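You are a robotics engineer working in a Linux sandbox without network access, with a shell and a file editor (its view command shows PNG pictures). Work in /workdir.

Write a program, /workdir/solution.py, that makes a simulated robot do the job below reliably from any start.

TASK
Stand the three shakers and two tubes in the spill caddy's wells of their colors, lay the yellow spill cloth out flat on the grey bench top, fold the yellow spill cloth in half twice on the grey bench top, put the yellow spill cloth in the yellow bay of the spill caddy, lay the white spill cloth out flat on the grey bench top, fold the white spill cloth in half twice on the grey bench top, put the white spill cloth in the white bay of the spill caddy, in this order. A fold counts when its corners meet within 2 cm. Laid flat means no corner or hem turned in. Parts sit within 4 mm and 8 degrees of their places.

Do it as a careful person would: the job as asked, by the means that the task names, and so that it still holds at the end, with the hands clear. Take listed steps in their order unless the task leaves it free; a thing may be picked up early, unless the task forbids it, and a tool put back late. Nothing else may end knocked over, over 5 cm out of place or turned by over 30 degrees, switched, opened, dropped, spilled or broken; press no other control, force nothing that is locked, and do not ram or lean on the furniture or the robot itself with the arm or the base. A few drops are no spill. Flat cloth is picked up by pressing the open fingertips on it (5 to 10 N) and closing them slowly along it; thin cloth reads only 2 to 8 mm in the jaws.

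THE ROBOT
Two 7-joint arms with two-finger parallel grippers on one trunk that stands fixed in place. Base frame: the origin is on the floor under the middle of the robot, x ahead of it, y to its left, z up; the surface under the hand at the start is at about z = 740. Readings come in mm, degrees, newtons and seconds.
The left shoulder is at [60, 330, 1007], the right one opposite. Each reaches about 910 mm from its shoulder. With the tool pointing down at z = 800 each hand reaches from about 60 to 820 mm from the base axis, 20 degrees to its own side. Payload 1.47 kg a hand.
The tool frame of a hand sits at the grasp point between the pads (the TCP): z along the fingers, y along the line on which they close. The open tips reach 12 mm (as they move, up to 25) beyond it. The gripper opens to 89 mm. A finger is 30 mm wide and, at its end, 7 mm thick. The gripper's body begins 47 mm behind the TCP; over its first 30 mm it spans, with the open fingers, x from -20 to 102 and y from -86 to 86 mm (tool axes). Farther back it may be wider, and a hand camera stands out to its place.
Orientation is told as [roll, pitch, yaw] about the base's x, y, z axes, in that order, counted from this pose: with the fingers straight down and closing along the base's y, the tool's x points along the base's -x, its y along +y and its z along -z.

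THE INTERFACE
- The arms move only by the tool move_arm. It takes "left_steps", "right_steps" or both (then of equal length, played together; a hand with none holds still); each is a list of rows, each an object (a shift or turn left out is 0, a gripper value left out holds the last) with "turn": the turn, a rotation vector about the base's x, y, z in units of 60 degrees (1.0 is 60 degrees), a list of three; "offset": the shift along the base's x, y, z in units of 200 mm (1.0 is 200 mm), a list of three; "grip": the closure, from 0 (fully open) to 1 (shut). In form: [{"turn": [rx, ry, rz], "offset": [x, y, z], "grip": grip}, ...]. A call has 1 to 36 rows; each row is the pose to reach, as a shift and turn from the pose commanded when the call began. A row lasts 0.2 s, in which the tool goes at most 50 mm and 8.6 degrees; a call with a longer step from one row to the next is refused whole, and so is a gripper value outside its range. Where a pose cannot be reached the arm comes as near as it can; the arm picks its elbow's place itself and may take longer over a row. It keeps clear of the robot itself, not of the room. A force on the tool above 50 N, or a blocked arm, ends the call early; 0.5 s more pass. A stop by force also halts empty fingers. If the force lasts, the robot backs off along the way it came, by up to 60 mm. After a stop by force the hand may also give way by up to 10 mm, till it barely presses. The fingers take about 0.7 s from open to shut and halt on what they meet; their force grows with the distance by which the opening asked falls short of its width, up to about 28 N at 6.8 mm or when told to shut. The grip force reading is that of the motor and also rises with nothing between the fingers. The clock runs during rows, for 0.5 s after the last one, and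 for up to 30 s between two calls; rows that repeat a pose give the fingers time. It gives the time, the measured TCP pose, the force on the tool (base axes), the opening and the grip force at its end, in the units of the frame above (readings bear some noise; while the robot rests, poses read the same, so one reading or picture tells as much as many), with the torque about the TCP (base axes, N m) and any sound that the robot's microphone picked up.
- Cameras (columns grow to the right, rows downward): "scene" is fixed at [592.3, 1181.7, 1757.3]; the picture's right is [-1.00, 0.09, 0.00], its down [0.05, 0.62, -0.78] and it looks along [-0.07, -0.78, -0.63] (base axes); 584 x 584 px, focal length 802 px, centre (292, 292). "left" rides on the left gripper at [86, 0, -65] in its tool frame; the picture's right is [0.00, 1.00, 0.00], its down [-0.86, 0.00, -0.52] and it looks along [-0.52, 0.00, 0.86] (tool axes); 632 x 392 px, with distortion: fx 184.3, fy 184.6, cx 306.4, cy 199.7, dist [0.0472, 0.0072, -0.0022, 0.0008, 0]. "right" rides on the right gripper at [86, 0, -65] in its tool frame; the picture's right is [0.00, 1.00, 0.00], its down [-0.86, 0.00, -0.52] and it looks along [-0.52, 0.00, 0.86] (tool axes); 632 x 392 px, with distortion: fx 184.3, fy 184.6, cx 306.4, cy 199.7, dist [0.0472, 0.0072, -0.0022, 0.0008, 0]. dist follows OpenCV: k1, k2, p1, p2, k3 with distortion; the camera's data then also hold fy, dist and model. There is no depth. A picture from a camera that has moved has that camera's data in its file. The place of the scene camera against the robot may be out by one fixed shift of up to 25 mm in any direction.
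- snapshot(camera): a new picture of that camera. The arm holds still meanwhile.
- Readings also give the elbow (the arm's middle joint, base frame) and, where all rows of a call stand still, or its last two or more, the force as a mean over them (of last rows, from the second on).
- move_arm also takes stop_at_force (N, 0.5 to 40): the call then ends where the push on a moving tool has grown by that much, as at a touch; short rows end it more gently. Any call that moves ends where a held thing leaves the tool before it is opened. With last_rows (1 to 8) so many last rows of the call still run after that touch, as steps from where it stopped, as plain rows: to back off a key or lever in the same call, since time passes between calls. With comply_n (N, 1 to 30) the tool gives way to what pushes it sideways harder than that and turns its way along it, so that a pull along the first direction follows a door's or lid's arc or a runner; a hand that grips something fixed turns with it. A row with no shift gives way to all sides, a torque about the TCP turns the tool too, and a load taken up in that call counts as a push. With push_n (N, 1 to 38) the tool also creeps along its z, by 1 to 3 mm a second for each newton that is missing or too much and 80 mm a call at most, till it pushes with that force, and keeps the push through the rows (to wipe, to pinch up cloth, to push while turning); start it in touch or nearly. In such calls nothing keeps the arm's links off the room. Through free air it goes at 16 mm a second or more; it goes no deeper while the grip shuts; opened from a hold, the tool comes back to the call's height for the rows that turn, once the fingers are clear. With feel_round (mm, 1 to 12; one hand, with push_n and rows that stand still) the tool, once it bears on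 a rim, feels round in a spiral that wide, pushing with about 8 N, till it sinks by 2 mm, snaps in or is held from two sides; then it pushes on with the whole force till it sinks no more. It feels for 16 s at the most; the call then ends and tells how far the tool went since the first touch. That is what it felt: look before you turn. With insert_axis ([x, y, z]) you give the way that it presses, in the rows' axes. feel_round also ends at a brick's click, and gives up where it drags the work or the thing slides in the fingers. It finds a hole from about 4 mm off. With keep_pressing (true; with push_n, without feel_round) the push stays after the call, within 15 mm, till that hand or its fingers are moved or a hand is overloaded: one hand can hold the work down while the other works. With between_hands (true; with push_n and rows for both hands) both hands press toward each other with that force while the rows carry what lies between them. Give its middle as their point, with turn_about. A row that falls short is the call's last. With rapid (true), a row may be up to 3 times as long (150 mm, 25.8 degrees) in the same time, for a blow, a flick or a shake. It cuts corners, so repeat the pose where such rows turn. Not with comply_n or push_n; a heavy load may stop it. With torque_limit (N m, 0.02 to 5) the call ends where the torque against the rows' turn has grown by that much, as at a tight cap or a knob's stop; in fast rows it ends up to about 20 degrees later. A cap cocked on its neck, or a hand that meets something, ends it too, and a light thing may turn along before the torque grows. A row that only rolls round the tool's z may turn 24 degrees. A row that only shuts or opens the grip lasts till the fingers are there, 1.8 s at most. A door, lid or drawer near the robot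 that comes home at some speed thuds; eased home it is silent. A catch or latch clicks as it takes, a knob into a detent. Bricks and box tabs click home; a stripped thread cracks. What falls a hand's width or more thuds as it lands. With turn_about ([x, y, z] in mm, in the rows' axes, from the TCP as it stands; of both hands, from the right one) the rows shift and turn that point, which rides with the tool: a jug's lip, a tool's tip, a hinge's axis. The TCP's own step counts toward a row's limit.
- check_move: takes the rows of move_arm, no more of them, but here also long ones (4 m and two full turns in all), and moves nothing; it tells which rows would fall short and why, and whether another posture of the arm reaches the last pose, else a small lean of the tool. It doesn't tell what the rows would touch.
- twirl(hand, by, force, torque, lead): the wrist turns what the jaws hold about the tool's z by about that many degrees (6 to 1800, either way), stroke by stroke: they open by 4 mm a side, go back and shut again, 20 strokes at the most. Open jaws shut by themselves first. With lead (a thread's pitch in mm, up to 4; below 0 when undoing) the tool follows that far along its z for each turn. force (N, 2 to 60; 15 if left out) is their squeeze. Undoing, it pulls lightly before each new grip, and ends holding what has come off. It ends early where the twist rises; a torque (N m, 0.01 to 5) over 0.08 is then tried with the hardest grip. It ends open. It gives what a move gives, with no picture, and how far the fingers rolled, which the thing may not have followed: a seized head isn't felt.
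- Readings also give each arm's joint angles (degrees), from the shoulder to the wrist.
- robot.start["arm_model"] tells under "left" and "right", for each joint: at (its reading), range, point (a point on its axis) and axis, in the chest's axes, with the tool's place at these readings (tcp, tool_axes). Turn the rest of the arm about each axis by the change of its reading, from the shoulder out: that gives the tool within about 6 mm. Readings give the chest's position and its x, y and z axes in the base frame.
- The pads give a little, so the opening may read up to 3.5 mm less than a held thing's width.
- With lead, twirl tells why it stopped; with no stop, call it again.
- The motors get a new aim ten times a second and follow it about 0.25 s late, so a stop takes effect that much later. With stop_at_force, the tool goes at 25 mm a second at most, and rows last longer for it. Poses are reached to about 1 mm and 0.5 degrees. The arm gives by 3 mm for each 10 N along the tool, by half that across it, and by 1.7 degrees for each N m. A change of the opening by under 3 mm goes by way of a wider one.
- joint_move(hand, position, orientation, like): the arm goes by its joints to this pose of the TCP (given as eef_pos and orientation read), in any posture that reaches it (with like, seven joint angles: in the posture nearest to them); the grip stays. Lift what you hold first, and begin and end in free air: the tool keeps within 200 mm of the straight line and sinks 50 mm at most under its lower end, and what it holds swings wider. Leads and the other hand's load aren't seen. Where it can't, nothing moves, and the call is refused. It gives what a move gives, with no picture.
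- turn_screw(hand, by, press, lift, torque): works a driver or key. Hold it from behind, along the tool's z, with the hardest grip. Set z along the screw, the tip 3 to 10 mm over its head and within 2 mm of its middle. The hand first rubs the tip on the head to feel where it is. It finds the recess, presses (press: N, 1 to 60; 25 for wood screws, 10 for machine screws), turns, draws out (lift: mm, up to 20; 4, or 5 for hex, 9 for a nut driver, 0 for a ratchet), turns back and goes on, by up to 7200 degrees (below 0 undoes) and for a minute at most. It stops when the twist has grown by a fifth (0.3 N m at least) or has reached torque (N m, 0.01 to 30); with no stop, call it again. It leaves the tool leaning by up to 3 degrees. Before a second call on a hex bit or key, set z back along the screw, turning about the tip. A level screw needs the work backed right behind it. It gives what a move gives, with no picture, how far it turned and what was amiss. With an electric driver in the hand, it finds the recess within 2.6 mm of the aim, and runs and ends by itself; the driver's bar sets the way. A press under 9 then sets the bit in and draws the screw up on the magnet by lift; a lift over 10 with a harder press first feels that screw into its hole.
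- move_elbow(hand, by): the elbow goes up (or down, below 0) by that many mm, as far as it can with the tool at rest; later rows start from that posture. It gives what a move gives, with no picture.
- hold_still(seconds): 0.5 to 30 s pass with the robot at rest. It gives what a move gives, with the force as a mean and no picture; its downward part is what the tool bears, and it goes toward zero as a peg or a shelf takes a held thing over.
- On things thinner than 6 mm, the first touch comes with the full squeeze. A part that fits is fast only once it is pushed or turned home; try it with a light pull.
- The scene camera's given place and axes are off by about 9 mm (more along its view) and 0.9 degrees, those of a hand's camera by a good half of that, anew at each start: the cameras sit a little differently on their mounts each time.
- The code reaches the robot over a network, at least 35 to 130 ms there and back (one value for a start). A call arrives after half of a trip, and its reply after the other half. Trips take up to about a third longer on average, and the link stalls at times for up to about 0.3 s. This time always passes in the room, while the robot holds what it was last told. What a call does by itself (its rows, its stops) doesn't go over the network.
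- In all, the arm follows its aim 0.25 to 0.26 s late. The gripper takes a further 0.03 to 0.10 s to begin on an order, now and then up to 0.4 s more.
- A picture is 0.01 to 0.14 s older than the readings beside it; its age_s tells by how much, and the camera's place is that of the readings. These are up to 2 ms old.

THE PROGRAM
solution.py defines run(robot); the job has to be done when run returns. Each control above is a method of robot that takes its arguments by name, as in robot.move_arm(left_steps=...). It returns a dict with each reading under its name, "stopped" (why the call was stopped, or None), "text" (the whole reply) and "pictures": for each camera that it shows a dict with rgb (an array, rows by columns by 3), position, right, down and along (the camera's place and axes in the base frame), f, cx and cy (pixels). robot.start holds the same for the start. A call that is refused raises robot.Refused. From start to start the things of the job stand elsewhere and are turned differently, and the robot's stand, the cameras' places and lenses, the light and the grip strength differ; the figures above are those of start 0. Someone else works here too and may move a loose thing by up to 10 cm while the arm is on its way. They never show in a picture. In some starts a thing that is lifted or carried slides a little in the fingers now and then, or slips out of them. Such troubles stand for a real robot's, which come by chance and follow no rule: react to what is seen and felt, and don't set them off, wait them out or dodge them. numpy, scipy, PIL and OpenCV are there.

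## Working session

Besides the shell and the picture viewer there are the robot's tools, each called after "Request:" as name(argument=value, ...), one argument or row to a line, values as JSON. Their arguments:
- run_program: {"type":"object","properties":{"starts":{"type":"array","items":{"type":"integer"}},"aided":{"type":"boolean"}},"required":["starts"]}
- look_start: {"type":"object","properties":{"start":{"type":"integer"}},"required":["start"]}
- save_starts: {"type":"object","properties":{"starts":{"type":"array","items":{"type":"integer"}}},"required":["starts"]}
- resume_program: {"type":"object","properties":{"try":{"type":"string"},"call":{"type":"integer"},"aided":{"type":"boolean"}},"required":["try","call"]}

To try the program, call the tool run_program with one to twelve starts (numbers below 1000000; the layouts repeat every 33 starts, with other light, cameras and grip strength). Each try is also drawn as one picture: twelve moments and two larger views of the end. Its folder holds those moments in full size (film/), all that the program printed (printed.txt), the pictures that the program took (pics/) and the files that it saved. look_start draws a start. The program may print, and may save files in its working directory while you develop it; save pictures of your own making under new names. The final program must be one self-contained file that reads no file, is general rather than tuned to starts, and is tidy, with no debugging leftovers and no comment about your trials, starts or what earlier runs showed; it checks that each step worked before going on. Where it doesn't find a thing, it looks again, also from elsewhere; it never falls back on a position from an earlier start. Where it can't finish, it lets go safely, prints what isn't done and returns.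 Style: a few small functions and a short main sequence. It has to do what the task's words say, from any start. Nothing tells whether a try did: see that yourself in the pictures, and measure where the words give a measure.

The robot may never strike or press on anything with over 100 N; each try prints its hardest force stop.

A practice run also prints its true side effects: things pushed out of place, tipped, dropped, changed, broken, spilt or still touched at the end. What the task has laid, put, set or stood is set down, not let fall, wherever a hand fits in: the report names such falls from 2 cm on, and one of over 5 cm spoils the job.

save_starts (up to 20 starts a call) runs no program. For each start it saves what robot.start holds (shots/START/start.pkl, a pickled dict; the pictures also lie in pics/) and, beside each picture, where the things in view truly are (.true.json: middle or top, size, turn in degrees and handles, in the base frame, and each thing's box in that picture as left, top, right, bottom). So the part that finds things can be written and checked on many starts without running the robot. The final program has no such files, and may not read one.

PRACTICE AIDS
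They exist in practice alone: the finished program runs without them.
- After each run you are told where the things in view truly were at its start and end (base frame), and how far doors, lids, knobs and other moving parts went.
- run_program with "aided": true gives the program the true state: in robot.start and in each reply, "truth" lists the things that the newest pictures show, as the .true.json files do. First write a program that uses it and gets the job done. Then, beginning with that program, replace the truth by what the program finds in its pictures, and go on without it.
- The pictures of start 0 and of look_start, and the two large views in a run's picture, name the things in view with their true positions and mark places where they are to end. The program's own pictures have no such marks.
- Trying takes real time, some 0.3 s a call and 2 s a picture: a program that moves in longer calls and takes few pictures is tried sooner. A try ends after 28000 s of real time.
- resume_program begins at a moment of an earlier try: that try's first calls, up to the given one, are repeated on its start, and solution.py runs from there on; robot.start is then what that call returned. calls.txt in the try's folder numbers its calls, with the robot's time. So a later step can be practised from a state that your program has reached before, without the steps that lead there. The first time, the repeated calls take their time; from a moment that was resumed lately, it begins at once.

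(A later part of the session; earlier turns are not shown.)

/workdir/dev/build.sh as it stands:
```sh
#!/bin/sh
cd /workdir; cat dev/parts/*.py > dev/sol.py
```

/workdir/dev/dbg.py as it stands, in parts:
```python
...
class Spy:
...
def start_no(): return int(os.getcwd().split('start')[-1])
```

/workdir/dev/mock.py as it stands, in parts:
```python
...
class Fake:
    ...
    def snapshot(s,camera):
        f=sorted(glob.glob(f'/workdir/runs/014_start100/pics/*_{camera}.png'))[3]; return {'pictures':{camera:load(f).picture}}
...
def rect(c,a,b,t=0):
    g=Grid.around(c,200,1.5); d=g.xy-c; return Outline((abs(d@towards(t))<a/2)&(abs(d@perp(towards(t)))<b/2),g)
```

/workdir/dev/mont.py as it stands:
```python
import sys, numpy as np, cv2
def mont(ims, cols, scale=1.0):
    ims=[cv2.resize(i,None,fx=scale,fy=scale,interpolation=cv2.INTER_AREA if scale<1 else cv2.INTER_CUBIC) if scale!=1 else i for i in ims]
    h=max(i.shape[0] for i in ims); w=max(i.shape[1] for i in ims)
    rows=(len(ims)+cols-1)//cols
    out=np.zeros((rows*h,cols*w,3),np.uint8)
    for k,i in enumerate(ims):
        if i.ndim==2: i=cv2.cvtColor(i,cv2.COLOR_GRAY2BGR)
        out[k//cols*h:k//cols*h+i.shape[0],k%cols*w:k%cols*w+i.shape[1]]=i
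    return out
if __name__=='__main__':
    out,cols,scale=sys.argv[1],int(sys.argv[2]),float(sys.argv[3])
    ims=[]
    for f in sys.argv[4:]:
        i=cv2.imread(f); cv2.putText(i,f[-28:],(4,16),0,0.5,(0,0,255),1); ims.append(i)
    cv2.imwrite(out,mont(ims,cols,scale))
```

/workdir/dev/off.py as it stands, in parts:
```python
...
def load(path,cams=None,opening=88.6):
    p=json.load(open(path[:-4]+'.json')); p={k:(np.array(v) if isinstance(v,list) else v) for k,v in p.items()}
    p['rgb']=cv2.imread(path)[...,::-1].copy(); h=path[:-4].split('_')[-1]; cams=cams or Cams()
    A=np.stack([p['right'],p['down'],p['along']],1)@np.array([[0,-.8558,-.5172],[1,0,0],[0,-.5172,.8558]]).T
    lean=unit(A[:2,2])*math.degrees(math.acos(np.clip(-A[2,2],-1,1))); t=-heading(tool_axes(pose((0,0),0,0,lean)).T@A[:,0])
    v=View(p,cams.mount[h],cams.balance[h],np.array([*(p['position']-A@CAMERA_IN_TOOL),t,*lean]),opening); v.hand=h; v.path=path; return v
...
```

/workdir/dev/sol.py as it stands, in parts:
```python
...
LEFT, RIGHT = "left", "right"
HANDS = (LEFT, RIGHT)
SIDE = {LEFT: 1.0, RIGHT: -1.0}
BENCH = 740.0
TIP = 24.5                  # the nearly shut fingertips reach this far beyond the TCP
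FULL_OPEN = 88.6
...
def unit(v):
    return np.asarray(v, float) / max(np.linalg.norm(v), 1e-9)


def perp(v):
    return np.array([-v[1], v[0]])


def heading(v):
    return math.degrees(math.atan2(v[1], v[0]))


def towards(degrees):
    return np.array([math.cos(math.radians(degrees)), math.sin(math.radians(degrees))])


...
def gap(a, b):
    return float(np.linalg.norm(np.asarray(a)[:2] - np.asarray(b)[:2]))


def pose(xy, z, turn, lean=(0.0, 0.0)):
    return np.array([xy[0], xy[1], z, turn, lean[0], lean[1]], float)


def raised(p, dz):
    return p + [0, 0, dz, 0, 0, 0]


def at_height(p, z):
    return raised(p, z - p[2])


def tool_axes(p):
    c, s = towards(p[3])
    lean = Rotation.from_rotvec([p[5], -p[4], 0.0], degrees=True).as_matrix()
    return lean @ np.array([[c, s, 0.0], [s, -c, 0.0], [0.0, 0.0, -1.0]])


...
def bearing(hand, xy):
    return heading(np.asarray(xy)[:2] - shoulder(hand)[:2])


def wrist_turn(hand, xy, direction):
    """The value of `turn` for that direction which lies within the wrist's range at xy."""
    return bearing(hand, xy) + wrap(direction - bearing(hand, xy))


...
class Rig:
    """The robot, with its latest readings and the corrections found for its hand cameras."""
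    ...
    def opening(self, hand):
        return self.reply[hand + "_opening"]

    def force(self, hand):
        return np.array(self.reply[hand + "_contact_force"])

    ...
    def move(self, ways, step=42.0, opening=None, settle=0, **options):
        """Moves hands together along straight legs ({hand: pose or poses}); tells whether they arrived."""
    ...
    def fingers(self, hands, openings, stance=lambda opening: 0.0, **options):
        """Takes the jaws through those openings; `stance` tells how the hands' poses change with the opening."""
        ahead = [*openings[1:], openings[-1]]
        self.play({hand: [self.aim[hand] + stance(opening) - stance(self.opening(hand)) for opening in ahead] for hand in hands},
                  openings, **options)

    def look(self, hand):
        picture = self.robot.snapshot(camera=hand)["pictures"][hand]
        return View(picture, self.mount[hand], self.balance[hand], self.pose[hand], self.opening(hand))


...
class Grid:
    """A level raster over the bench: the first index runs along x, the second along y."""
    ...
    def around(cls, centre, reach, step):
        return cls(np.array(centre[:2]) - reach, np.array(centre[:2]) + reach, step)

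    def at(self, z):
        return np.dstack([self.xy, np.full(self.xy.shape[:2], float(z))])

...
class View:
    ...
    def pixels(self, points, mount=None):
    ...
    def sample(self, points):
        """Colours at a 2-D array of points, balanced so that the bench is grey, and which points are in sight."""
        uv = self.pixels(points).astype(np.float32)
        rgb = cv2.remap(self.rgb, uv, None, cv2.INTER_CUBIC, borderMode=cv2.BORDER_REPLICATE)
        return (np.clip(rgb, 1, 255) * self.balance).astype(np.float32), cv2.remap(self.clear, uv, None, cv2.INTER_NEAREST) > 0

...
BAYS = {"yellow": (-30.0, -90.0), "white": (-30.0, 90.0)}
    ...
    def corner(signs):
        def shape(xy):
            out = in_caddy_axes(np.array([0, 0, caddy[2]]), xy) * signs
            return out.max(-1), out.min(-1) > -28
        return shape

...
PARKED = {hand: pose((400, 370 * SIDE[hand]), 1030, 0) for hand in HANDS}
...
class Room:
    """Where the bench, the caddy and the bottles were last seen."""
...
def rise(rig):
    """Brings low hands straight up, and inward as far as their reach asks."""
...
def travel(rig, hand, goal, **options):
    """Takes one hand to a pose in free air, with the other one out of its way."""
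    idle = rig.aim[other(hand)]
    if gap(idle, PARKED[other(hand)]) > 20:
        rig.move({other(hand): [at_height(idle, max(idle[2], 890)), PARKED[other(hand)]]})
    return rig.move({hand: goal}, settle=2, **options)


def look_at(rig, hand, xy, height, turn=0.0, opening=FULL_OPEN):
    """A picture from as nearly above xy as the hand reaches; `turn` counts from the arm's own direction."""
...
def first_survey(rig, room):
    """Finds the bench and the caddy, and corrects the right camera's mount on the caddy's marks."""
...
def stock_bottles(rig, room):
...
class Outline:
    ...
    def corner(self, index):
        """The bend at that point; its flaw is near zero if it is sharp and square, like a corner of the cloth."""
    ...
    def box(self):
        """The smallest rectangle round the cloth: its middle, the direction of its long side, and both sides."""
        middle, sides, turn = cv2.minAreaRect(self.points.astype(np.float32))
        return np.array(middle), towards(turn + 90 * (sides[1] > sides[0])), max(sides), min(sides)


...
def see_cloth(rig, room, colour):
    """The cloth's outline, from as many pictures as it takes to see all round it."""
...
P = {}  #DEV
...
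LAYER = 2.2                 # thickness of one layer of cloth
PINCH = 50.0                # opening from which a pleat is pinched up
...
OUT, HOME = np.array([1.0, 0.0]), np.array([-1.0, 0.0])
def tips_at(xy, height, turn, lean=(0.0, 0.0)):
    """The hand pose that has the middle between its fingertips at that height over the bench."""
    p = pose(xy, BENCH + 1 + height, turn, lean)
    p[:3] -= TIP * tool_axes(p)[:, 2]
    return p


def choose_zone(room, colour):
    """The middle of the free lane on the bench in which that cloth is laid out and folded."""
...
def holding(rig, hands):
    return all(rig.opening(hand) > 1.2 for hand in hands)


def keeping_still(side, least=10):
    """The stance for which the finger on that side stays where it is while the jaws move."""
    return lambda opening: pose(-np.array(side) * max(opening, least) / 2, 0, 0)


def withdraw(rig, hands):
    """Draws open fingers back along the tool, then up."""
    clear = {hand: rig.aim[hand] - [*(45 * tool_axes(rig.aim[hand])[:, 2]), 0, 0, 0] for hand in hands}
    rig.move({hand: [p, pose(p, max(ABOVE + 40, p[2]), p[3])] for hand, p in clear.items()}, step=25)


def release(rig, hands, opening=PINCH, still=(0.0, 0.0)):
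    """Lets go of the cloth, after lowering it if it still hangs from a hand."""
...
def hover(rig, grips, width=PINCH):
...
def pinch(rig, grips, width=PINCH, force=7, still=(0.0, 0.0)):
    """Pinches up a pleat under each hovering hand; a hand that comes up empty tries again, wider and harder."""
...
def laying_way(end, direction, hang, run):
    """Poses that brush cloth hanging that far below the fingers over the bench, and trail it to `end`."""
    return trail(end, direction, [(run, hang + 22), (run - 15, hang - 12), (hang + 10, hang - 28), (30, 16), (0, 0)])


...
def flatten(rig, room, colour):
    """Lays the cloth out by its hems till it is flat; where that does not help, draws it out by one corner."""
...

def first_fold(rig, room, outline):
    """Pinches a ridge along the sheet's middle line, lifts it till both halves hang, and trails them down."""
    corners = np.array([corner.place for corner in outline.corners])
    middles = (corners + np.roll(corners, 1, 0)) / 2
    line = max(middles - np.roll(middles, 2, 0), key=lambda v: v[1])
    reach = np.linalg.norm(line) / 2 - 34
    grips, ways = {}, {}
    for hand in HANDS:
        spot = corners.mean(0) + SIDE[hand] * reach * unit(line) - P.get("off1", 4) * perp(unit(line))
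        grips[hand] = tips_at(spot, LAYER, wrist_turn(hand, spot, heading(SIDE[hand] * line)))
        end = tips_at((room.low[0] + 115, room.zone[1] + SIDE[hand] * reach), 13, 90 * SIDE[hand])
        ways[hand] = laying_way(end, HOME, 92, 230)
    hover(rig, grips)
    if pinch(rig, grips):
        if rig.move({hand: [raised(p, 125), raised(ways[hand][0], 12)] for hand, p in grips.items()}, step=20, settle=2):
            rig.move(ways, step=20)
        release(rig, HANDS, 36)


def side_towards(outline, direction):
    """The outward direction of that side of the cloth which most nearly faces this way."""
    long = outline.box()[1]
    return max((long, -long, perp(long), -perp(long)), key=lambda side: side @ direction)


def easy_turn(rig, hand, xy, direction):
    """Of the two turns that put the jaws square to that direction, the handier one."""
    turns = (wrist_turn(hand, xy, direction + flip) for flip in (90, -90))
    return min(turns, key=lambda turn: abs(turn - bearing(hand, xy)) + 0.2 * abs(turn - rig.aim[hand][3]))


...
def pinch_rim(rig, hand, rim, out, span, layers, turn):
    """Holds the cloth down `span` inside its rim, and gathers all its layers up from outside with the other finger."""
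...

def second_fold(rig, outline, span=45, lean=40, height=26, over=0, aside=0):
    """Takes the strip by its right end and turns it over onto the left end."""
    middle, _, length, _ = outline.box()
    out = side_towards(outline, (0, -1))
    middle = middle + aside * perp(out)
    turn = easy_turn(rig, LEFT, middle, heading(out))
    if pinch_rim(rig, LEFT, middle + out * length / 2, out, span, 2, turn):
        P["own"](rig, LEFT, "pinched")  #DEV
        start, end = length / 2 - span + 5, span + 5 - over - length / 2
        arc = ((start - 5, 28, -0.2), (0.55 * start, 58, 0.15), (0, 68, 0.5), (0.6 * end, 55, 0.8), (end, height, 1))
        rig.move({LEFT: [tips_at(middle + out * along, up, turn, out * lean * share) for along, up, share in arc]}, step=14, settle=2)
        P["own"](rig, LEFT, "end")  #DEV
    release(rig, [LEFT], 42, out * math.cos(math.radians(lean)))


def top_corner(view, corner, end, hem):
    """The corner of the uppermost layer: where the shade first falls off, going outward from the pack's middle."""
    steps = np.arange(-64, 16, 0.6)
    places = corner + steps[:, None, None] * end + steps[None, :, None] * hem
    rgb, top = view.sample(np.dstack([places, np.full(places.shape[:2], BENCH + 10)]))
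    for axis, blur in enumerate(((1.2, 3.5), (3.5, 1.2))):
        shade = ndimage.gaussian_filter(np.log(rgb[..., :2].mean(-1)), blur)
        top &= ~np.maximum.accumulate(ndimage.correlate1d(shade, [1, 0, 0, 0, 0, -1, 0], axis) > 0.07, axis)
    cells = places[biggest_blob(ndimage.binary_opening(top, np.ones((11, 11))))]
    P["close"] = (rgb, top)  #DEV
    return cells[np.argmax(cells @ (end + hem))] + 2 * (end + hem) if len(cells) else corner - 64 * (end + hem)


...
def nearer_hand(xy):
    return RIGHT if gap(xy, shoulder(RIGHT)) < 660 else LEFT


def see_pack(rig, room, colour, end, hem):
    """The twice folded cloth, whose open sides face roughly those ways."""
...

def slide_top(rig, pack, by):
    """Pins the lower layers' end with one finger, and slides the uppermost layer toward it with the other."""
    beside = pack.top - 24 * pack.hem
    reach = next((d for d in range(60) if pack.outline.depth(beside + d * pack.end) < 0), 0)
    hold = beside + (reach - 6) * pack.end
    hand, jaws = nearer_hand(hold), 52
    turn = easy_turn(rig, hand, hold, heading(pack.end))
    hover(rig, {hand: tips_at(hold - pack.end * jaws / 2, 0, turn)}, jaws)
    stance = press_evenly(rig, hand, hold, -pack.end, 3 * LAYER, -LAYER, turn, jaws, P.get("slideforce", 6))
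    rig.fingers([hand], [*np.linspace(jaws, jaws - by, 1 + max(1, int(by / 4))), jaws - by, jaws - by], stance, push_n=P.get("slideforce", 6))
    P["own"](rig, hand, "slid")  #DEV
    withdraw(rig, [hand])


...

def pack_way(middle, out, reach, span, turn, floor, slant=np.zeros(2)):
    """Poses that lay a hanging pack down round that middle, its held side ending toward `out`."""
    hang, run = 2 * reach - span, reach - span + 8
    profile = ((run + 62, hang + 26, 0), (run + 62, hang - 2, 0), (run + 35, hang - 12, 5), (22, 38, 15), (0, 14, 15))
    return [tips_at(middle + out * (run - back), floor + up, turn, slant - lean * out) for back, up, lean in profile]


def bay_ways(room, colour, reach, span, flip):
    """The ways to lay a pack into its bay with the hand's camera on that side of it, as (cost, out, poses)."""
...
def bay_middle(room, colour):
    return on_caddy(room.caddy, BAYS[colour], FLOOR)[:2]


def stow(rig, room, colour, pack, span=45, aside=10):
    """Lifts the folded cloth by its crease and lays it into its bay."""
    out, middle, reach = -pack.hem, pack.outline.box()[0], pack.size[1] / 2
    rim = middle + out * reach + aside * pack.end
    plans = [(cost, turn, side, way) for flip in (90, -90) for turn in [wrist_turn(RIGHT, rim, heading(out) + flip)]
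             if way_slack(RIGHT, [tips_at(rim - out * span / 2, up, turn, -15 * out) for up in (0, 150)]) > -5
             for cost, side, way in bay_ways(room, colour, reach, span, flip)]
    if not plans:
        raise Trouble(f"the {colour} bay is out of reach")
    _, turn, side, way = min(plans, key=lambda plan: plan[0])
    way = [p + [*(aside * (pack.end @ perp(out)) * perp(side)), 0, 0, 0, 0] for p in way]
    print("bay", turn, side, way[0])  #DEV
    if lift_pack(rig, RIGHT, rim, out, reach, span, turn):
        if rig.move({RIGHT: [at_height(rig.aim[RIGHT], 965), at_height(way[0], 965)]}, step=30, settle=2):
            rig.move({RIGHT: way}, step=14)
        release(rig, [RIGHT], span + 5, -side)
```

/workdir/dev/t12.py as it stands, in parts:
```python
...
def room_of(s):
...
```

View /workdir/dev/view/a.png

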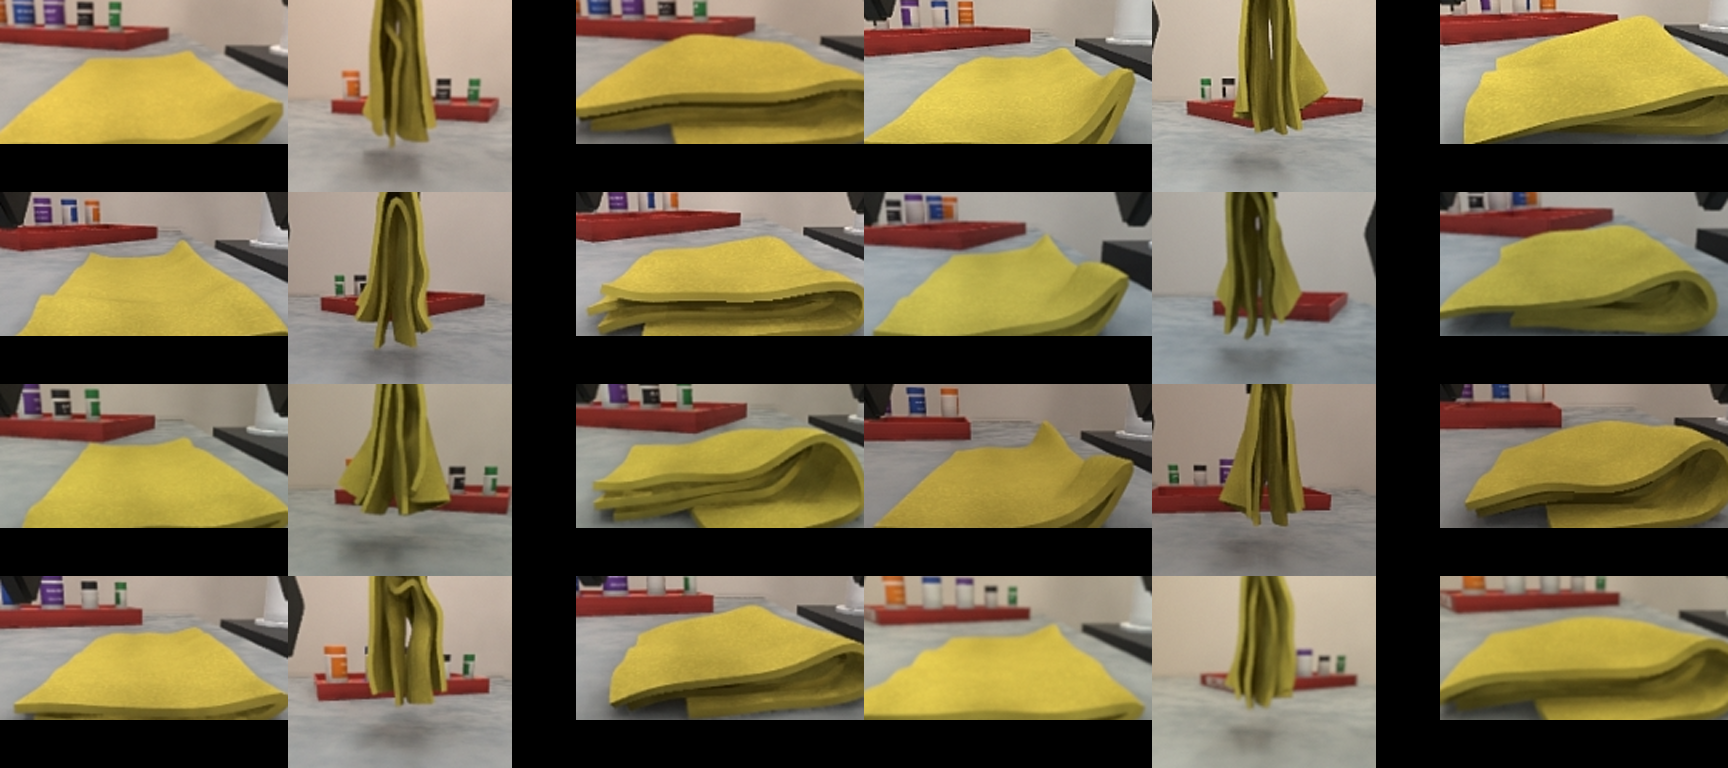

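```bash
cd /workdir
python3 - <<'E'
import pickle,glob,numpy as np
f=sorted(glob.glob('shots/*/start.pkl'))[0]; s=pickle.load(open(f,'rb'))
for h in ('right','left'):
    m=s['arm_model'][h]; print(h); 
    for k,v in m.items():
        if isinstance(v,list) and isinstance(v[0],dict):
            for j in v: print('  ',j)
        else: print(' ',k,v)
E
cat dev/off.py dev/t12.py; grep -h "^bench\|^zone" runs/016_*/log.txt | head -40
```

```text
right
  at [42.94, -8.13, -13.57, 111.59, -1.97, 76.32, -150.04]
  range [[-175.0, 175.0], [-116.0, 118.0], [-175.0, 175.0], [-3.0, 181.0], [-175.0, 175.0], [-95.0, 178.0], [-175.0, 175.0]]
  point [[60.0, -330.0, 0.0], [60.0, -330.0, 0.0], [29.7, -358.2, 290.1], [75.0, -332.8, 297.3], [380.5, -159.8, 291.6], [380.5, -159.8, 291.6], [446.4, -121.8, 194.6]]
  axis [[0.0, 0.0, 1.0], [-0.6813, 0.7321, 0.0], [-0.1035, -0.0963, 0.99], [-0.4921, 0.8699, 0.0332], [0.8418, 0.4853, -0.2364], [-0.4995, 0.8663, -0.0002], [0.0002, -0.0001, -1.0]]
  slides [False, False, False, False, False, False, False]
  tcp [446.4, -121.8, 44.8]
  tool_axes [[-1.0, -0.0001, -0.0002], [-0.0001, 1.0, -0.0001], [0.0002, -0.0001, -1.0]]
left
  at [36.2, -25.46, -15.99, 124.1, -6.9, 80.57, -157.17]
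  range [[-175.0, 175.0], [-116.0, 118.0], [-175.0, 175.0], [-3.0, 181.0], [-175.0, 175.0], [-95.0, 178.0], [-175.0, 175.0]]
  point [[60.0, 330.0, 0.0], [60.0, 330.0, 0.0], [-41.7, 404.4, 264.5], [3.7, 389.2, 286.2], [330.3, 261.7, 306.0], [330.3, 261.7, 306.0], [400.3, 232.2, 209.0]]
  axis [[0.0, 0.0, -1.0], [0.5907, 0.8069, 0.0], [0.3469, -0.254, -0.9028], [0.3672, 0.9226, -0.1184], [-0.9092, 0.3829, 0.1639], [0.3881, 0.9216, 0.0], [0.0, 0.0, 1.0]]
  slides [False, False, False, False, False, False, False]
  tcp [400.3, 232.2, 59.2]
  tool_axes [[-1.0, 0.0001, 0.0], [0.0001, 1.0, 0.0], [0.0, 0.0, -1.0]]
import sys,glob,json,cv2,pickle,os; sys.path.insert(0,'/workdir/dev')
from sol import *
from mont import mont
class Cams:
    def __init__(s): s.mount={h:np.zeros(6) for h in HANDS}; s.balance={h:np.ones(3) for h in HANDS}
def load(path,cams=None,opening=88.6):
    p=json.load(open(path[:-4]+'.json')); p={k:(np.array(v) if isinstance(v,list) else v) for k,v in p.items()}
    p['rgb']=cv2.imread(path)[...,::-1].copy(); h=path[:-4].split('_')[-1]; cams=cams or Cams()
    A=np.stack([p['right'],p['down'],p['along']],1)@np.array([[0,-.8558,-.5172],[1,0,0],[0,-.5172,.8558]]).T
    lean=unit(A[:2,2])*math.degrees(math.acos(np.clip(-A[2,2],-1,1))); t=-heading(tool_axes(pose((0,0),0,0,lean)).T@A[:,0])
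    v=View(p,cams.mount[h],cams.balance[h],np.array([*(p['position']-A@CAMERA_IN_TOOL),t,*lean]),opening); v.hand=h; v.path=path; return v
def views(run,cams=None,hand='[lr]'):
    cams=cams or Cams()
    return [load(f,cams) for f in sorted(glob.glob(f'/workdir/runs/{run}/pics/*_{hand}*t.png'))]
def truth(s):
    T={}
    for c in ('scene','left','right'):
        for t in json.load(open(f'/workdir/shots/{s%33}/pics/000_{c}.true.json'))['things']: T[t['name']]=t
    return T
def show(ims,cols,scale=1,name='a'): cv2.imwrite(f'/workdir/dev/view/{name}.png',mont([np.ascontiguousarray(i[...,::-1]) if i.ndim==3 else i for i in ims],cols,scale))
from off import *
np.set_printoptions(precision=0,suppress=True)
def room_of(s):
    T=truth(s); r=Room(); b=T['grey bench top']; r.low=np.array(b['top'][:2])-[395,596]; r.high=np.array(b['top'][:2])+[395,596]
    y,w=(np.array(T[c+' bay of the spill caddy']['top'][:2],float) for c in BAYS); u=-perp(unit(w-y)); r.caddy=np.array([*((y+w)/2+30*u),heading(u)]); r.seated=set(BOTTLES); return r
if __name__=='__main__':
  for s in range(33):
    r=room_of(s); out=[]
    for c in BAYS:
        choose_zone(r,c); turns={LEFT:90,RIGHT:-90}
        sl=[min(way_slack(h,hem_way(r,turns,205,d)[h]) for h in HANDS) for d in (HOME,OUT)]
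        xy=on_caddy(r.caddy,BAYS[c],0)[:2]; ob=r.obstacles(None); res=[]
        for k in range(4):
            for lean in (0,10,20,30,40):
                t=wrist_turn(RIGHT,xy,r.caddy[2]+90*k); p=pose(xy,782,t,lean*towards(bearing(RIGHT,xy)))
                if way_slack(RIGHT,[p,at_height(p,930)])>0: break
            res.append(f'{lean}/{r.clearance(p,60,ob):.0f}')
        out.append(f'z{r.zone[1]:4.0f} lay {sl[0]:.0f} {sl[1]:.0f} bay {xy} '+' '.join(res))
    print(s,' | '.join(out))
bench [ 254. -742.] [1050.  454.] caddy [ 526.  -443.2  125.7] mount [2.9 3.2 8.8 0.  0.1 0.5]
zone [454.  20.]
zone [454.  20.]
bench [ 250. -650.] [1054.  558.] caddy [ 616.9 -308.7   69.7] mount [-0.7  4.7 17.3  0.3  0.4 -0.4]
zone [450.  98.]
zone [450.  98.]
bench [ 198. -814.] [994. 394.] caddy [ 586.2 -410.8   28.8] mount [ 5.2 -3.6  2.1 -0.5 -1.  -0.4]
zone [398.  24.]
bench [ 194. -674.] [994. 506.] caddy [ 629.6 -208.6   97.5] mount [ -2.7   1.5 -12.4  -0.3   0.2   0.8]
zone [394. 138.]
zone [394. 150.]
bench [ 198. -690.] [990. 506.] caddy [ 404.7 -348.3    8.9] mount [ 1.3  1.8  3.7  0.2 -0.1 -0.3]
zone [398.  78.]
zone [398.  78.]
bench [206.  82.] [698. 406.] caddy [ 476.1 -381.1   96.1] mount [-2.6 -2.1 -7.  -0.5 -0.  -0.3]
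bench [ 198. -778.] [990. 406.] caddy [ 474.8 -371.1  113.4] mount [ 5.1  0.9 -0.9  0.2  0.2  0.1]
zone [398.  34.]
zone [398.  42.]
bench [ 206. -854.] [1002.  354.] caddy [ 448.7 -481.9  290.9] mount [-1.7 -3.3  8.9 -0.8 -0.2  0.2]
zone [406. -26.]
zone [406.  20.]
bench [ 198. -694.] [990. 502.] caddy [ 435.7 -389.2  106.8] mount [ 3.4  2.6  5.9  0.3 -0.3 -0.6]
zone [398.  20.]
zone [398.  20.]
bench [ 210. -882.] [998. 302.] caddy [ 487.  -544.6   67.4] mount [ 3.6  1.7 -2.3 -0.2 -0.1  0.4]
zone [410. -78.]
zone [410.  20.]
bench [ 194. -690.] [990. 502.] caddy [ 507.2 -347.3  311.1] mount [ 2.2  2.1 -2.2 -0.1 -0.2 -0.7]
zone [394.  94.]
bench [ 206. -778.] [994. 410.] caddy [ 517.5 -452.2  317.5] mount [ 0.5  0.5 -6.7  0.   0.1 -0.3]
zone [406.  20.]
zone [406.  20.]
```

```bash
cd /workdir; ls runs/016_start124/film | head -20; ls start0/pics; cat runs/016_start124/printed.txt | head -20
```

```text
00_0s.png
01_45s.png
02_97s.png
03_144s.png
04_231s.png
05_329s.png
06_514s.png
07_708s.png
08_879s.png
09_1027s.png
10_1266s.png
11_1435s.png
000_left.json
000_left.png
000_right.json
000_right.png
000_scene.json
000_scene.png
```

View /workdir/runs/016_start124/film/06_514s.png

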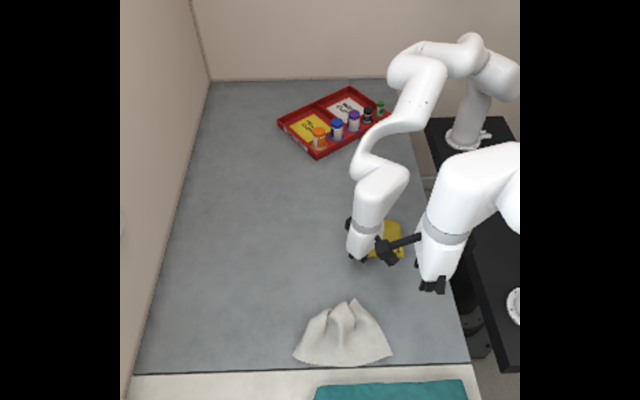

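```bash
cd /workdir; cp -r dev/parts dev/parts_016; cp solution.py dev/lab016.py; python3 - <<'E'
import re
s=open('dev/parts/80_fold.py').read()
a=s.index('def first_fold'); b=s.index('def side_towards')
s=s[:a]+'''def unroll(rig, hands, forward, iron=False):
    """Pins the trailed cloth with the rear finger while the front one lets the held part fall forward."""
    thickness = max(10, *(rig.opening(hand) for hand in hands))
    rig.move({hand: raised(rig.aim[hand], -14) for hand in hands}, step=4, stop_at_force=3)
    rig.fingers(hands, [0, 0, 0], push_n=5)
    rig.fingers(hands, [0, *np.linspace(thickness, PINCH, 6)[1:], PINCH, PINCH], keeping_still(-forward, thickness), push_n=5)
    if iron:
        rig.move({hand: [raised(rig.aim[hand], 5), rig.aim[hand] + [*(40 * forward), 5, 0, 0, 0]] for hand in hands}, step=6)
    withdraw(rig, hands)


def first_fold(rig, room, outline):
    """Pinches a ridge along the sheet's middle line, lifts it till both halves hang, and trails them down."""
    corners = np.array([corner.place for corner in outline.corners])
    middles = (corners + np.roll(corners, 1, 0)) / 2
    line = max(middles - np.roll(middles, 2, 0), key=lambda v: v[1])
    reach = np.linalg.norm(line) / 2 - 34
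    grips, ways = {}, {}
    for hand in HANDS:
        spot = corners.mean(0) + SIDE[hand] * reach * unit(line) + P.get("off1", 0) * perp(unit(line))
        grips[hand] = tips_at(spot, LAYER, wrist_turn(hand, spot, heading(SIDE[hand] * line)))
        end = tips_at((room.low[0] + 300, room.zone[1] + SIDE[hand] * reach), 13, 90 * SIDE[hand])
        ways[hand] = laying_way(end, OUT, 92, 230)
    hover(rig, grips)
    if pinch(rig, grips):
        if rig.move({hand: [raised(p, 125), raised(ways[hand][0], 12)] for hand, p in grips.items()}, step=20, settle=2):
            rig.move(ways, step=20)
        if P.get("pin1") and holding(rig, HANDS) and rig.pose[LEFT][2] < BENCH + 50:
            unroll(rig, HANDS, OUT, P["pin1"] == 2)
        else:
            release(rig, HANDS, 36, -OUT)


'''+s[b:]
a=s.index('def second_fold'); b=s.index('def top_corner')
s=s[:a]+'''MEETING = np.array([520.0, 50.0, 1010.0])       # where the right hand meets the hem of the hanging cloth
BITE = 30.0                 # how far its fingers reach in from the hem


def hang_up(rig, to_hem, pleat):
    """Lifts the cloth by the pleat in the left hand, and turns its hem toward the right hand."""
    direction, p = bearing(RIGHT, MEETING), rig.aim[LEFT]
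    top = tips_at(MEETING[:2] + to_hem * towards(direction), MEETING[2] - BENCH + P.get("below", 75) - pleat, direction)
    return rig.move({LEFT: [pose(p, p[2] + 25, p[3]), pose(p, p[2] + 130, p[3]), top]}, step=22, settle=2) and holding(rig, [LEFT])


def hand_over(rig):
    """The right hand clamps the four hanging layers at their hem, and the left one lets go."""
    direction = bearing(RIGHT, MEETING)
    clamp = pose(MEETING + [*((BITE - TIP) * towards(direction)), 0], MEETING[2], direction, 85 * towards(direction))
    before = clamp - [*(85 * towards(direction)), 0, 0, 0, 0]
    back = pose(before[:2] - 40 * towards(direction), 1030, direction, 30 * towards(direction))
    if rig.move({RIGHT: [back, before]}, opening=FULL_OPEN, settle=1):
        P["front"](rig, before)  #DEV
        rig.move({RIGHT: clamp}, step=15, settle=2)
        rig.fingers([RIGHT], [60, 45, 30, 15, 0, 0, 0])
        print("CLAMP", rig.opening(LEFT), rig.opening(RIGHT), rig.force(LEFT), rig.force(RIGHT))  #DEV
        P["own"](rig, RIGHT, "clamp")  #DEV
    if not holding(rig, [RIGHT]) or rig.opening(RIGHT) > 20:
        rig.move({RIGHT: [before, back, PARKED[RIGHT]]}, opening=FULL_OPEN)
        return False
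    rig.fingers([LEFT], [44])
    up = raised(rig.aim[LEFT], 55)
    rig.move({LEFT: [up, up + [-20, 90, 0, 0, 0, 0], PARKED[LEFT]]})
    rig.move({RIGHT: pose(clamp, 980, direction)}, step=20, settle=2)
    P["own"](rig, RIGHT, "hang")  #DEV
    return holding(rig, [RIGHT])


def lift_strip(rig, outline):
    """Pinches a ridge across the middle of the strip and hangs it up."""
    middle, _, _, width = outline.box()
    hem = side_towards(outline, HOME)
    p = tips_at(middle + P.get("tohem", 0) * hem, 2 * LAYER, wrist_turn(LEFT, middle, heading(-hem)))
    hover(rig, {LEFT: p}, P.get("w2", PINCH))
    return pinch(rig, {LEFT: p}, P.get("w2", PINCH), P.get("f2", 8)) and hang_up(rig, width / 2 - P.get("tohem", 0), P.get("w2", PINCH) / 2)


def lift_loop(rig, pack, span):
    """Gathers the folded cloth up by its second fold and hangs it up."""
    middle = pack.outline.box()[0]
    rim = middle - pack.end * pack.size[0] / 2
    turn = wrist_turn(LEFT, middle, heading(-pack.hem))
    return pinch_rim(rig, LEFT, rim, -pack.end, span, 4, turn) and hang_up(rig, pack.size[1] / 2, span)


def lay_pack(rig, way, out):
    """Lays the pack that hangs from the right hand down along that way."""
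    if rig.move({RIGHT: at_height(way[0], 975)}, step=30, settle=2) and rig.move({RIGHT: way}, step=14) and P.get("pin3"):
        unroll(rig, [RIGHT], out)
    else:
        release(rig, [RIGHT], PINCH, -out)


'''+s[b:]
a=s.index('def slide_top'); b=s.index('def pack_way')
s=s[:a]+s[b:]
s=s.replace('''    profile = ((run + 62, hang + 26, 0), (run + 62, hang - 2, 0), (run + 35, hang - 12, 5), (22, 38, 15), (0, 14, 15))
''','''    tilt = P.get("lean3", 15)
    profile = ((run + 62, hang + 26, 0), (run + 62, hang - 2, 0), (run + 35, hang - 12, tilt / 3), (22, 38, tilt), (0, 14 + max(tilt - 15, 0) / 2.5, tilt))
''')
a=s.index('def stow')
s=s[:a]
open('dev/parts/80_fold.py','w').write(s)
E
sh dev/build.sh
cat > dev/devx.py <<'E'
from sol import *
import glob
def save(im,tag): cv2.imwrite(f's_{len(glob.glob("s_*.png")):02d}_{tag}.png',im)
def crop(v,pt,l,r,u,d,tag,name):
    a,b=np.clip(v.pixels(np.array(pt,float)).astype(int),0,[631,391])
    im=np.pad(v.rgb,((200,200),(200,200),(0,0)))[b-u+200:b+d+200,a-l+200:a+r+200,::-1].astype('u1').copy(); cv2.putText(im,tag,(2,11),0,.4,(0,0,255),1); save(im,name)
def own(rig,hand,tag):
    crop(rig.look(hand),rig.pose[hand][:3]+tool_axes(rig.pose[hand])[:,2]*40,80,80,110,60,tag,'own'+tag)
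def front(rig,before):
    a=unit(before[4:]); low=pose(before[:2]+25*a,before[2]-95,before[3],70*a); low[:2]-=30*a
    rig.move({RIGHT:low},settle=1); crop(rig.look(RIGHT),MEETING-[0,0,10],60,60,110,70,P['tag'],'front'); rig.move({RIGHT:before})
def side(rig,xy,tag,name,half=130):
    p=pose(xy+[0,20],BENCH+68,90,(0,-45)); travel(rig,LEFT,[pose(p,930,90),pose(p,860,90,(0,-45)),p],opening=FULL_OPEN)
    crop(rig.look(LEFT),[*xy,BENCH+8],half,half,62,22,tag,name); rig.move({LEFT:[at_height(p,850),pose(p,930,90)]})
def probe(rig,xy,d,floor=0):
    h=nearer_hand(xy); p=pose(xy,792+floor,easy_turn(rig,h,xy,d))
    if gap(p,rig.aim[h])>20 or rig.aim[h][2]>805: travel(rig,h,[at_height(rig.aim[h],max(860,rig.aim[h][2])),at_height(p,860),p],opening=0)
    else: rig.move({h:[at_height(rig.aim[h],p[2]),p]},settle=1)
    rig.move({h:at_height(p,760)},step=3,stop_at_force=2); z,f=rig.pose[h][2],rig.force(h)[2]
    rig.fingers([h],[0,0,0],push_n=4); z2,f2=rig.pose[h][2],rig.force(h)[2]
    return z2-TIP-BENCH-floor,f'{z2-TIP-BENCH-floor:.1f}@{f2:.0f}'
P['own']=own; P['front']=front
def record(rig,room,colour,end,hem,tag):
    P['tag']=tag; k=see_pack(rig,room,colour,end,hem); lag=(k.corner-k.top)@np.c_[k.end,k.hem]; rgb,top=P['close']
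    im=np.clip(rgb*150/np.median(rgb[:40,:40,1]),0,255).astype('u1'); px=lambda p:tuple(int(v) for v in (((p-k.corner)@np.c_[k.end,k.hem]+64)/.6)[::-1])
    cv2.circle(im,px(k.top),2,(0,0,255),-1); cv2.circle(im,px(k.corner),2,(255,0,0),-1); im=im[::-1,::-1,::-1].transpose(1,0,2).copy()
    cv2.putText(im,tag,(1,118),0,.36,(0,0,160),1); cv2.putText(im,f'{k.size[0]:.0f}x{k.size[1]:.0f} {lag[0]:.0f},{lag[1]:.0f}',(1,130),0,.36,(0,0,160),1); save(im,'pack')
    t=touch(rig,k)
    print('PACK',len(glob.glob('s_*.png'))-1,colour,tag,f'size {k.size[0]:.0f} {k.size[1]:.0f} lag {lag[0]:.0f} {lag[1]:.0f} corner',k.corner-room.zone,f'{heading(k.hem):.0f}',t)
    side(rig,k.corner-62*k.end,tag+' '+t,'side'); return k
def touch(rig,k):
    diag=unit(k.end+k.hem); out=[]
    for d in (14,22):
        h,t=probe(rig,k.corner+diag*(7-d),heading(diag)); out.append(f'{d}:{t}')
        if h>8.5: break
    rise(rig); return ' '.join(out)
E
cat > solution.py <<'E'
import sys; sys.path.insert(0,'/workdir/dev')
from sol import *
from dbg import *
from devx import *
END=1e12
Y=np.array([0.,1.])
def bench_way(room):
    m=room.zone+[10,0]; return pack_way(m+[-(P['below']-62),0],Y,62.5,BITE,0,0)
def direct(rig,room,pleat,iron):
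    end=tips_at(room.zone+[72-pleat,0],15,-90); way=laying_way(end,OUT,120-pleat,180)
    if rig.move({LEFT:raised(way[0],20)},step=25,settle=2) and rig.move({LEFT:way},step=16): unroll(rig,[LEFT],OUT,iron)
    else: release(rig,[LEFT])
def cycle(rig,room,colour,n,ci):
    o=flatten(rig,room,colour); print('FLAT')
    P['pin1']=(n+ci)%3; first_fold(rig,room,o); P['tag']='fold1'; room.cloths[colour]=np.array([room.low[0]+260,room.zone[1]]); o=see_cloth(rig,room,colour)
    m,_,L,W=o.box(); side(rig,m+[0,L/2],f"pin{P['pin1']} {L:.0f}x{W:.0f}",'strip')
    if not (240<L<266 and W<140): print('BADFOLD1'); return False
    P.update(w2=(50,64)[(n//3+ci)%2],f2=(7,9)[(n//3+ci)%2],tohem=(0,15)[(n//6)%2]); k=None
    for j in range(5):
        if time.time()>END: return True
        P['below']=(75,62)[(n+j//2)%2]; P['pin3'],P['lean3']=((0,15),(1,0),(0,35))[(n+j)%3 if j<4 else n%2]; span=(50,40,60)[(n//2+j)%3]
        P['tag']=tag=(f"w{P['w2']}+{P['tohem']}" if j==0 else f's{span}')+(f' V{n%2}' if j==2 else f" b{P['below']} l{P['lean3']}"); print('TRY',j,tag)
        travel(rig,LEFT,at_height(rig.aim[LEFT],max(930,rig.aim[LEFT][2])))
        if not (lift_strip(rig,o) if j==0 else lift_loop(rig,k,span)): print('NOLIFT'); release(rig,[LEFT]); return False
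        if j==2: direct(rig,room,span,n%2)
        elif not hand_over(rig):
            print('NOHAND')
            if not holding(rig,[LEFT]): rise(rig); return False
            direct(rig,room,25,0)
        elif j<4: lay_pack(rig,bench_way(room),Y)
        else:
            plans=[(*p,f) for f in (90,-90) for p in bay_ways(room,colour,62.5,BITE,f)]; _,out,way,f=min(plans,key=lambda p:p[0]); loop=towards(way[-1][3])
            way=[p+[*(-loop*(P['below']-62)),0,0,0,0] for p in way]; print('bay',out,way[-1]); lay_pack(rig,way,out); rise(rig)
            c=bay_middle(room,colour); w=look_at(rig,RIGHT,c+40*(out-loop),970,0); im=np.clip(w.sample(Grid.around(c,105,.9).at(752))[0],0,255).astype('u1')[::-1,::-1,::-1].copy()
            cv2.circle(im,tuple(int(v) for v in ((105-62.5*(out-loop))/.9)[::-1]),2,(255,0,0),-1); cv2.putText(im,tag,(2,11),0,.4,(255,0,0),1); save(im,'bay'); return True
        room.cloths[colour]=room.zone+[10,0]; k=record(rig,room,colour,HOME,Y,tag)
        if max(k.size)>170: print('SPREAD'); return False
def run(robot):
    np.set_printoptions(precision=1,suppress=True,linewidth=250)
    if time.time()>END: return
    s=Spy(robot); rig=Rig(s); room=Room(); n=start_no()
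    try:
        first_survey(rig,room)
        print('bench',room.low,room.high,'caddy',room.caddy,'mount',rig.mount[RIGHT])
        stock_bottles(rig,room); print('BOTTLES DONE')
        for ci,colour in enumerate(BAYS):
            choose_zone(room,colour); print('zone',room.zone); P['tag']='first'
            while time.time()<END-500 and not cycle(rig,room,colour,n,ci): rise(rig)
        print('DONE')
    except Exception: print(traceback.format_exc())
E
cat > dev/t17.py <<'E'
from mock import *
import tempfile,io,contextlib,sol; os.chdir(tempfile.mkdtemp()); np.set_printoptions(precision=0,suppress=True,linewidth=200)
sys.path.insert(0,'/workdir'); import solution as S
def fake_see(rig,room,colour):
    t=P.get('tag'); sol.look_at(rig,RIGHT,room.zone,1120)
    return rect(room.zone,249,249,4) if t in('first','undo') else rect(np.array([room.low[0]+260,room.zone[1]]),128,254,2) if t in ('fold1','shear') else rect(room.zone+[10,0],128,131,3)
sol.see_cloth=S.see_cloth=fake_see
real=sol.top_corner
def tc(v,c,e,h): real(v,c,e,h); return c-20*e-4*h
sol.top_corner=devx.top_corner=tc
for s in (28,23,10,5,12,9):
  for ci,col in enumerate(BAYS):
    r=room_of(s); choose_zone(r,col); f=Fake(); rig=Rig(f)
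    with contextlib.redirect_stdout(io.StringIO()) as o:
        P['tag']='first'; k=S.cycle(rig,r,col,s,ci)
    print(s,col,k,f.n,len(f.low),min([w for w in f.low if w[0]==RIGHT],key=lambda w:w[2],default=0),min([w for w in f.low if w[0]==LEFT],key=lambda w:w[2],default=0),[l for l in o.getvalue().split('\n') if l.startswith(('bay','NO'))])
E
cd dev; python3 t17.py
```

```text
28 yellow True 174 15 ('right', array([401., 232., 820.,  -0.,  -0., -35.]), -73) 0 ['bay [ 0. -1.] [ 714. -276.  783.    7.   -2.   15.]']
28 white True 175 16 ('right', array([401., 246., 820.,  -0.,  -0., -35.]), -86) 0 ['bay [ 0. -1.] [ 536. -299.  783.    7.   -2.   15.]']
23 yellow True 178 1 ('right', array([464., 120., 820.,  -0.,  -0., -35.]), -6) 0 ['bay [-0. -1.] [ 730. -518.  784.   -0.    0.    0.]']
23 white True 175 1 ('right', array([464., 120., 820.,  -0.,  -0., -35.]), -6) 0 ['bay [-0. -1.] [ 550. -518.  784.   -0.    0.    0.]']
10 yellow True 174 12 0 ('left', array([409., 103., 808.,  90.,   0., -45.]), -10) ['bay [-0.  1.] [ 494. -309.  783.   10.    3.  -15.]']
10 white True 175 12 0 ('left', array([409., 105., 808.,  90.,  -0., -45.]), -9) ['bay [-0.  1.] [ 671. -277.  783.   10.    3.  -15.]']
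5 yellow True 174 2 ('right', array([414., 154., 820.,  -0.,  -0., -35.]), -10) 0 ['bay [-0. -1.] [ 664. -402.  784.   -8.    0.    0.]']
5 white True 173 2 ('right', array([414., 154., 820.,  -0.,  -0., -35.]), -10) 0 ['bay [ 1. -0.] [ 531. -343.  784.  -98.    0.    0.]']
12 yellow True 174 24 0 ('left', array([409.,  53., 808.,  90.,  -0., -45.]), -26) ['bay [ 1. -1.] [ 597. -598.  783.   33.   -8.   13.]']
12 white True 173 12 0 ('left', array([409., 105., 808.,  90.,  -0., -45.]), -9) ['bay [1. 1.] [ 464. -612.  783.  -57.  -13.   -8.]']
9 yellow True 175 7 ('right', array([ 227., -294.,  884.,   -2.,   21.,    5.]), -84) 0 ['bay [-1.  0.] [ 347. -298.  784. -111.    0.    0.]']
9 white True 177 17 ('right', array([414., 258., 822.,  -0.,  -0., -15.]), -26) 0 ['bay [-0. -1.] [ 434. -182.  784.  159.    0.    0.]']
```

```bash
cd /workdir; python3 - <<'E'
import time
s=open('solution.py').read()
s=s.replace("def bench_way(room):\n    m=room.zone+[10,0];","def spot(room): return np.array([room.zone[0]+10,np.clip(30,room.zone[1]-110,room.zone[1]+110)])\ndef bench_way(room):\n    m=spot(room);")
s=s.replace("tips_at(room.zone+[72-pleat,0]","tips_at(spot(room)+[62-pleat,0]").replace("room.cloths[colour]=room.zone+[10,0]","room.cloths[colour]=spot(room)").replace("(0,35)","(0,32)")
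s=s.replace("END=1e12",f"END={time.time()+46*60:.0f}")
open('solution.py','w').write(s)
E
cd dev; python3 t17.py
```

```text
28 yellow True 174 0 0 0 ['bay [ 0. -1.] [ 714. -276.  783.    7.   -2.   15.]']
28 white True 175 0 0 0 ['bay [ 0. -1.] [ 536. -299.  783.    7.   -2.   15.]']
23 yellow True 178 1 ('right', array([464., 127., 821.,  -0.,  -0., -32.]), -2) 0 ['bay [-0. -1.] [ 730. -518.  784.   -0.    0.    0.]']
23 white True 175 1 ('right', array([464., 127., 821.,  -0.,  -0., -32.]), -2) 0 ['bay [-0. -1.] [ 550. -518.  784.   -0.    0.    0.]']
10 yellow True 174 12 0 ('left', array([409., 103., 808.,  90.,   0., -45.]), -10) ['bay [-0.  1.] [ 494. -309.  783.   10.    3.  -15.]']
10 white True 175 12 0 ('left', array([409., 105., 808.,  90.,  -0., -45.]), -9) ['bay [-0.  1.] [ 671. -277.  783.   10.    3.  -15.]']
5 yellow True 174 0 0 0 ['bay [-0. -1.] [ 664. -402.  784.   -8.    0.    0.]']
5 white True 173 0 0 0 ['bay [ 1. -0.] [ 531. -343.  784.  -98.    0.    0.]']
12 yellow True 174 24 0 ('left', array([409.,  53., 808.,  90.,  -0., -45.]), -26) ['bay [ 1. -1.] [ 597. -598.  783.   33.   -8.   13.]']
12 white True 173 12 0 ('left', array([409., 105., 808.,  90.,  -0., -45.]), -9) ['bay [1. 1.] [ 464. -612.  783.  -57.  -13.   -8.]']
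9 yellow True 175 7 ('right', array([ 227., -294.,  884.,   -2.,   21.,    5.]), -84) 0 ['bay [-1.  0.] [ 347. -298.  784. -111.    0.    0.]']
9 white True 177 0 0 0 ['bay [-0. -1.] [ 434. -182.  784.  159.    0.    0.]']
```

```bash
cd /workdir; cp solution.py dev/lab017.py; cat > solution.py <<'E'
import sys; sys.path.insert(0,'/workdir/dev')
import sol
from sol import *
from dbg import *
from devx import *
def run(robot):
    np.set_printoptions(precision=1,suppress=True,linewidth=250)
    s=Spy(robot); rig=Rig(s); P['tag']='dry'; sol.holding=lambda *a:True
    try:
        rig.move(PARKED); rig.move({LEFT:pose((480,40),900,0)},opening=0)
        print(hang_up(rig,62,50 if start_no()%2 else 25)); real=rig.fingers
        def f(*a,**k): real(*a,**k); robot.snapshot(camera='scene')
        rig.fingers=f
        print(hand_over(rig))
    except Exception: print(traceback.format_exc())
E
```

```text
(no output)
```

Request:
run_program(
  starts=[1],
)

```text
start 1: the program ran to its end; ended at 37 s after 20 calls; force stops 0; side effects: none; picture: runs/017_start1/film.png
truly, at the start (base frame, mm): spill caddy middle [486.0, -545.0, 756.0], turned 67.0 degrees; orange acid neutralizer shaker middle [589.0, -301.0, 787.0], turned -82.0 degrees; blue base neutralizer shaker middle [687.0, -77.0, 787.0], turned -118.0 degrees; purple absorbent shaker middle [494.0, -252.0, 787.0], turned 179.0 degrees; black waste bag tube middle [407.0, -109.0, 780.0], turned -158.0 degrees; green test strip tube middle [774.0, -21.0, 780.0], turned -148.0 degrees; yellow spill cloth middle [726.0, 147.0, 759.0]; grey bench top top [599.0, -298.0, 740.0], turned -90.0 degrees; yellow bay of the spill caddy top [558.0, -607.0, 744.0], turned 67.0 degrees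; white spill cloth middle [576.0, 238.0, 758.0]; white bay of the spill caddy top [392.0, -538.0, 744.0], turned 67.0 degrees
truly, at the end (base frame, mm): spill caddy middle [486.0, -545.0, 756.0], turned 67.0 degrees; orange acid neutralizer shaker middle [589.0, -301.0, 787.0], turned -82.0 degrees; blue base neutralizer shaker middle [687.0, -77.0, 787.0], turned -118.0 degrees; purple absorbent shaker middle [494.0, -252.0, 787.0], turned 179.0 degrees; black waste bag tube middle [407.0, -109.0, 780.0], turned -158.0 degrees; green test strip tube middle [774.0, -21.0, 780.0], turned -148.0 degrees; yellow spill cloth middle [726.0, 147.0, 759.0]; grey bench top top [599.0, -298.0, 740.0], turned -90.0 degrees; yellow bay of the spill caddy top [558.0, -607.0, 744.0], turned 67.0 degrees; white spill cloth middle [576.0, 238.0, 758.0]; white bay of the spill caddy top [392.0, -538.0, 744.0], turned 67.0 degrees; folded teal scrub top middle [429.0, 488.0, 769.0], turned -89.0 degrees; folded teal scrub top middle [436.0, 491.0, 749.0], turned -91.0 degrees
```

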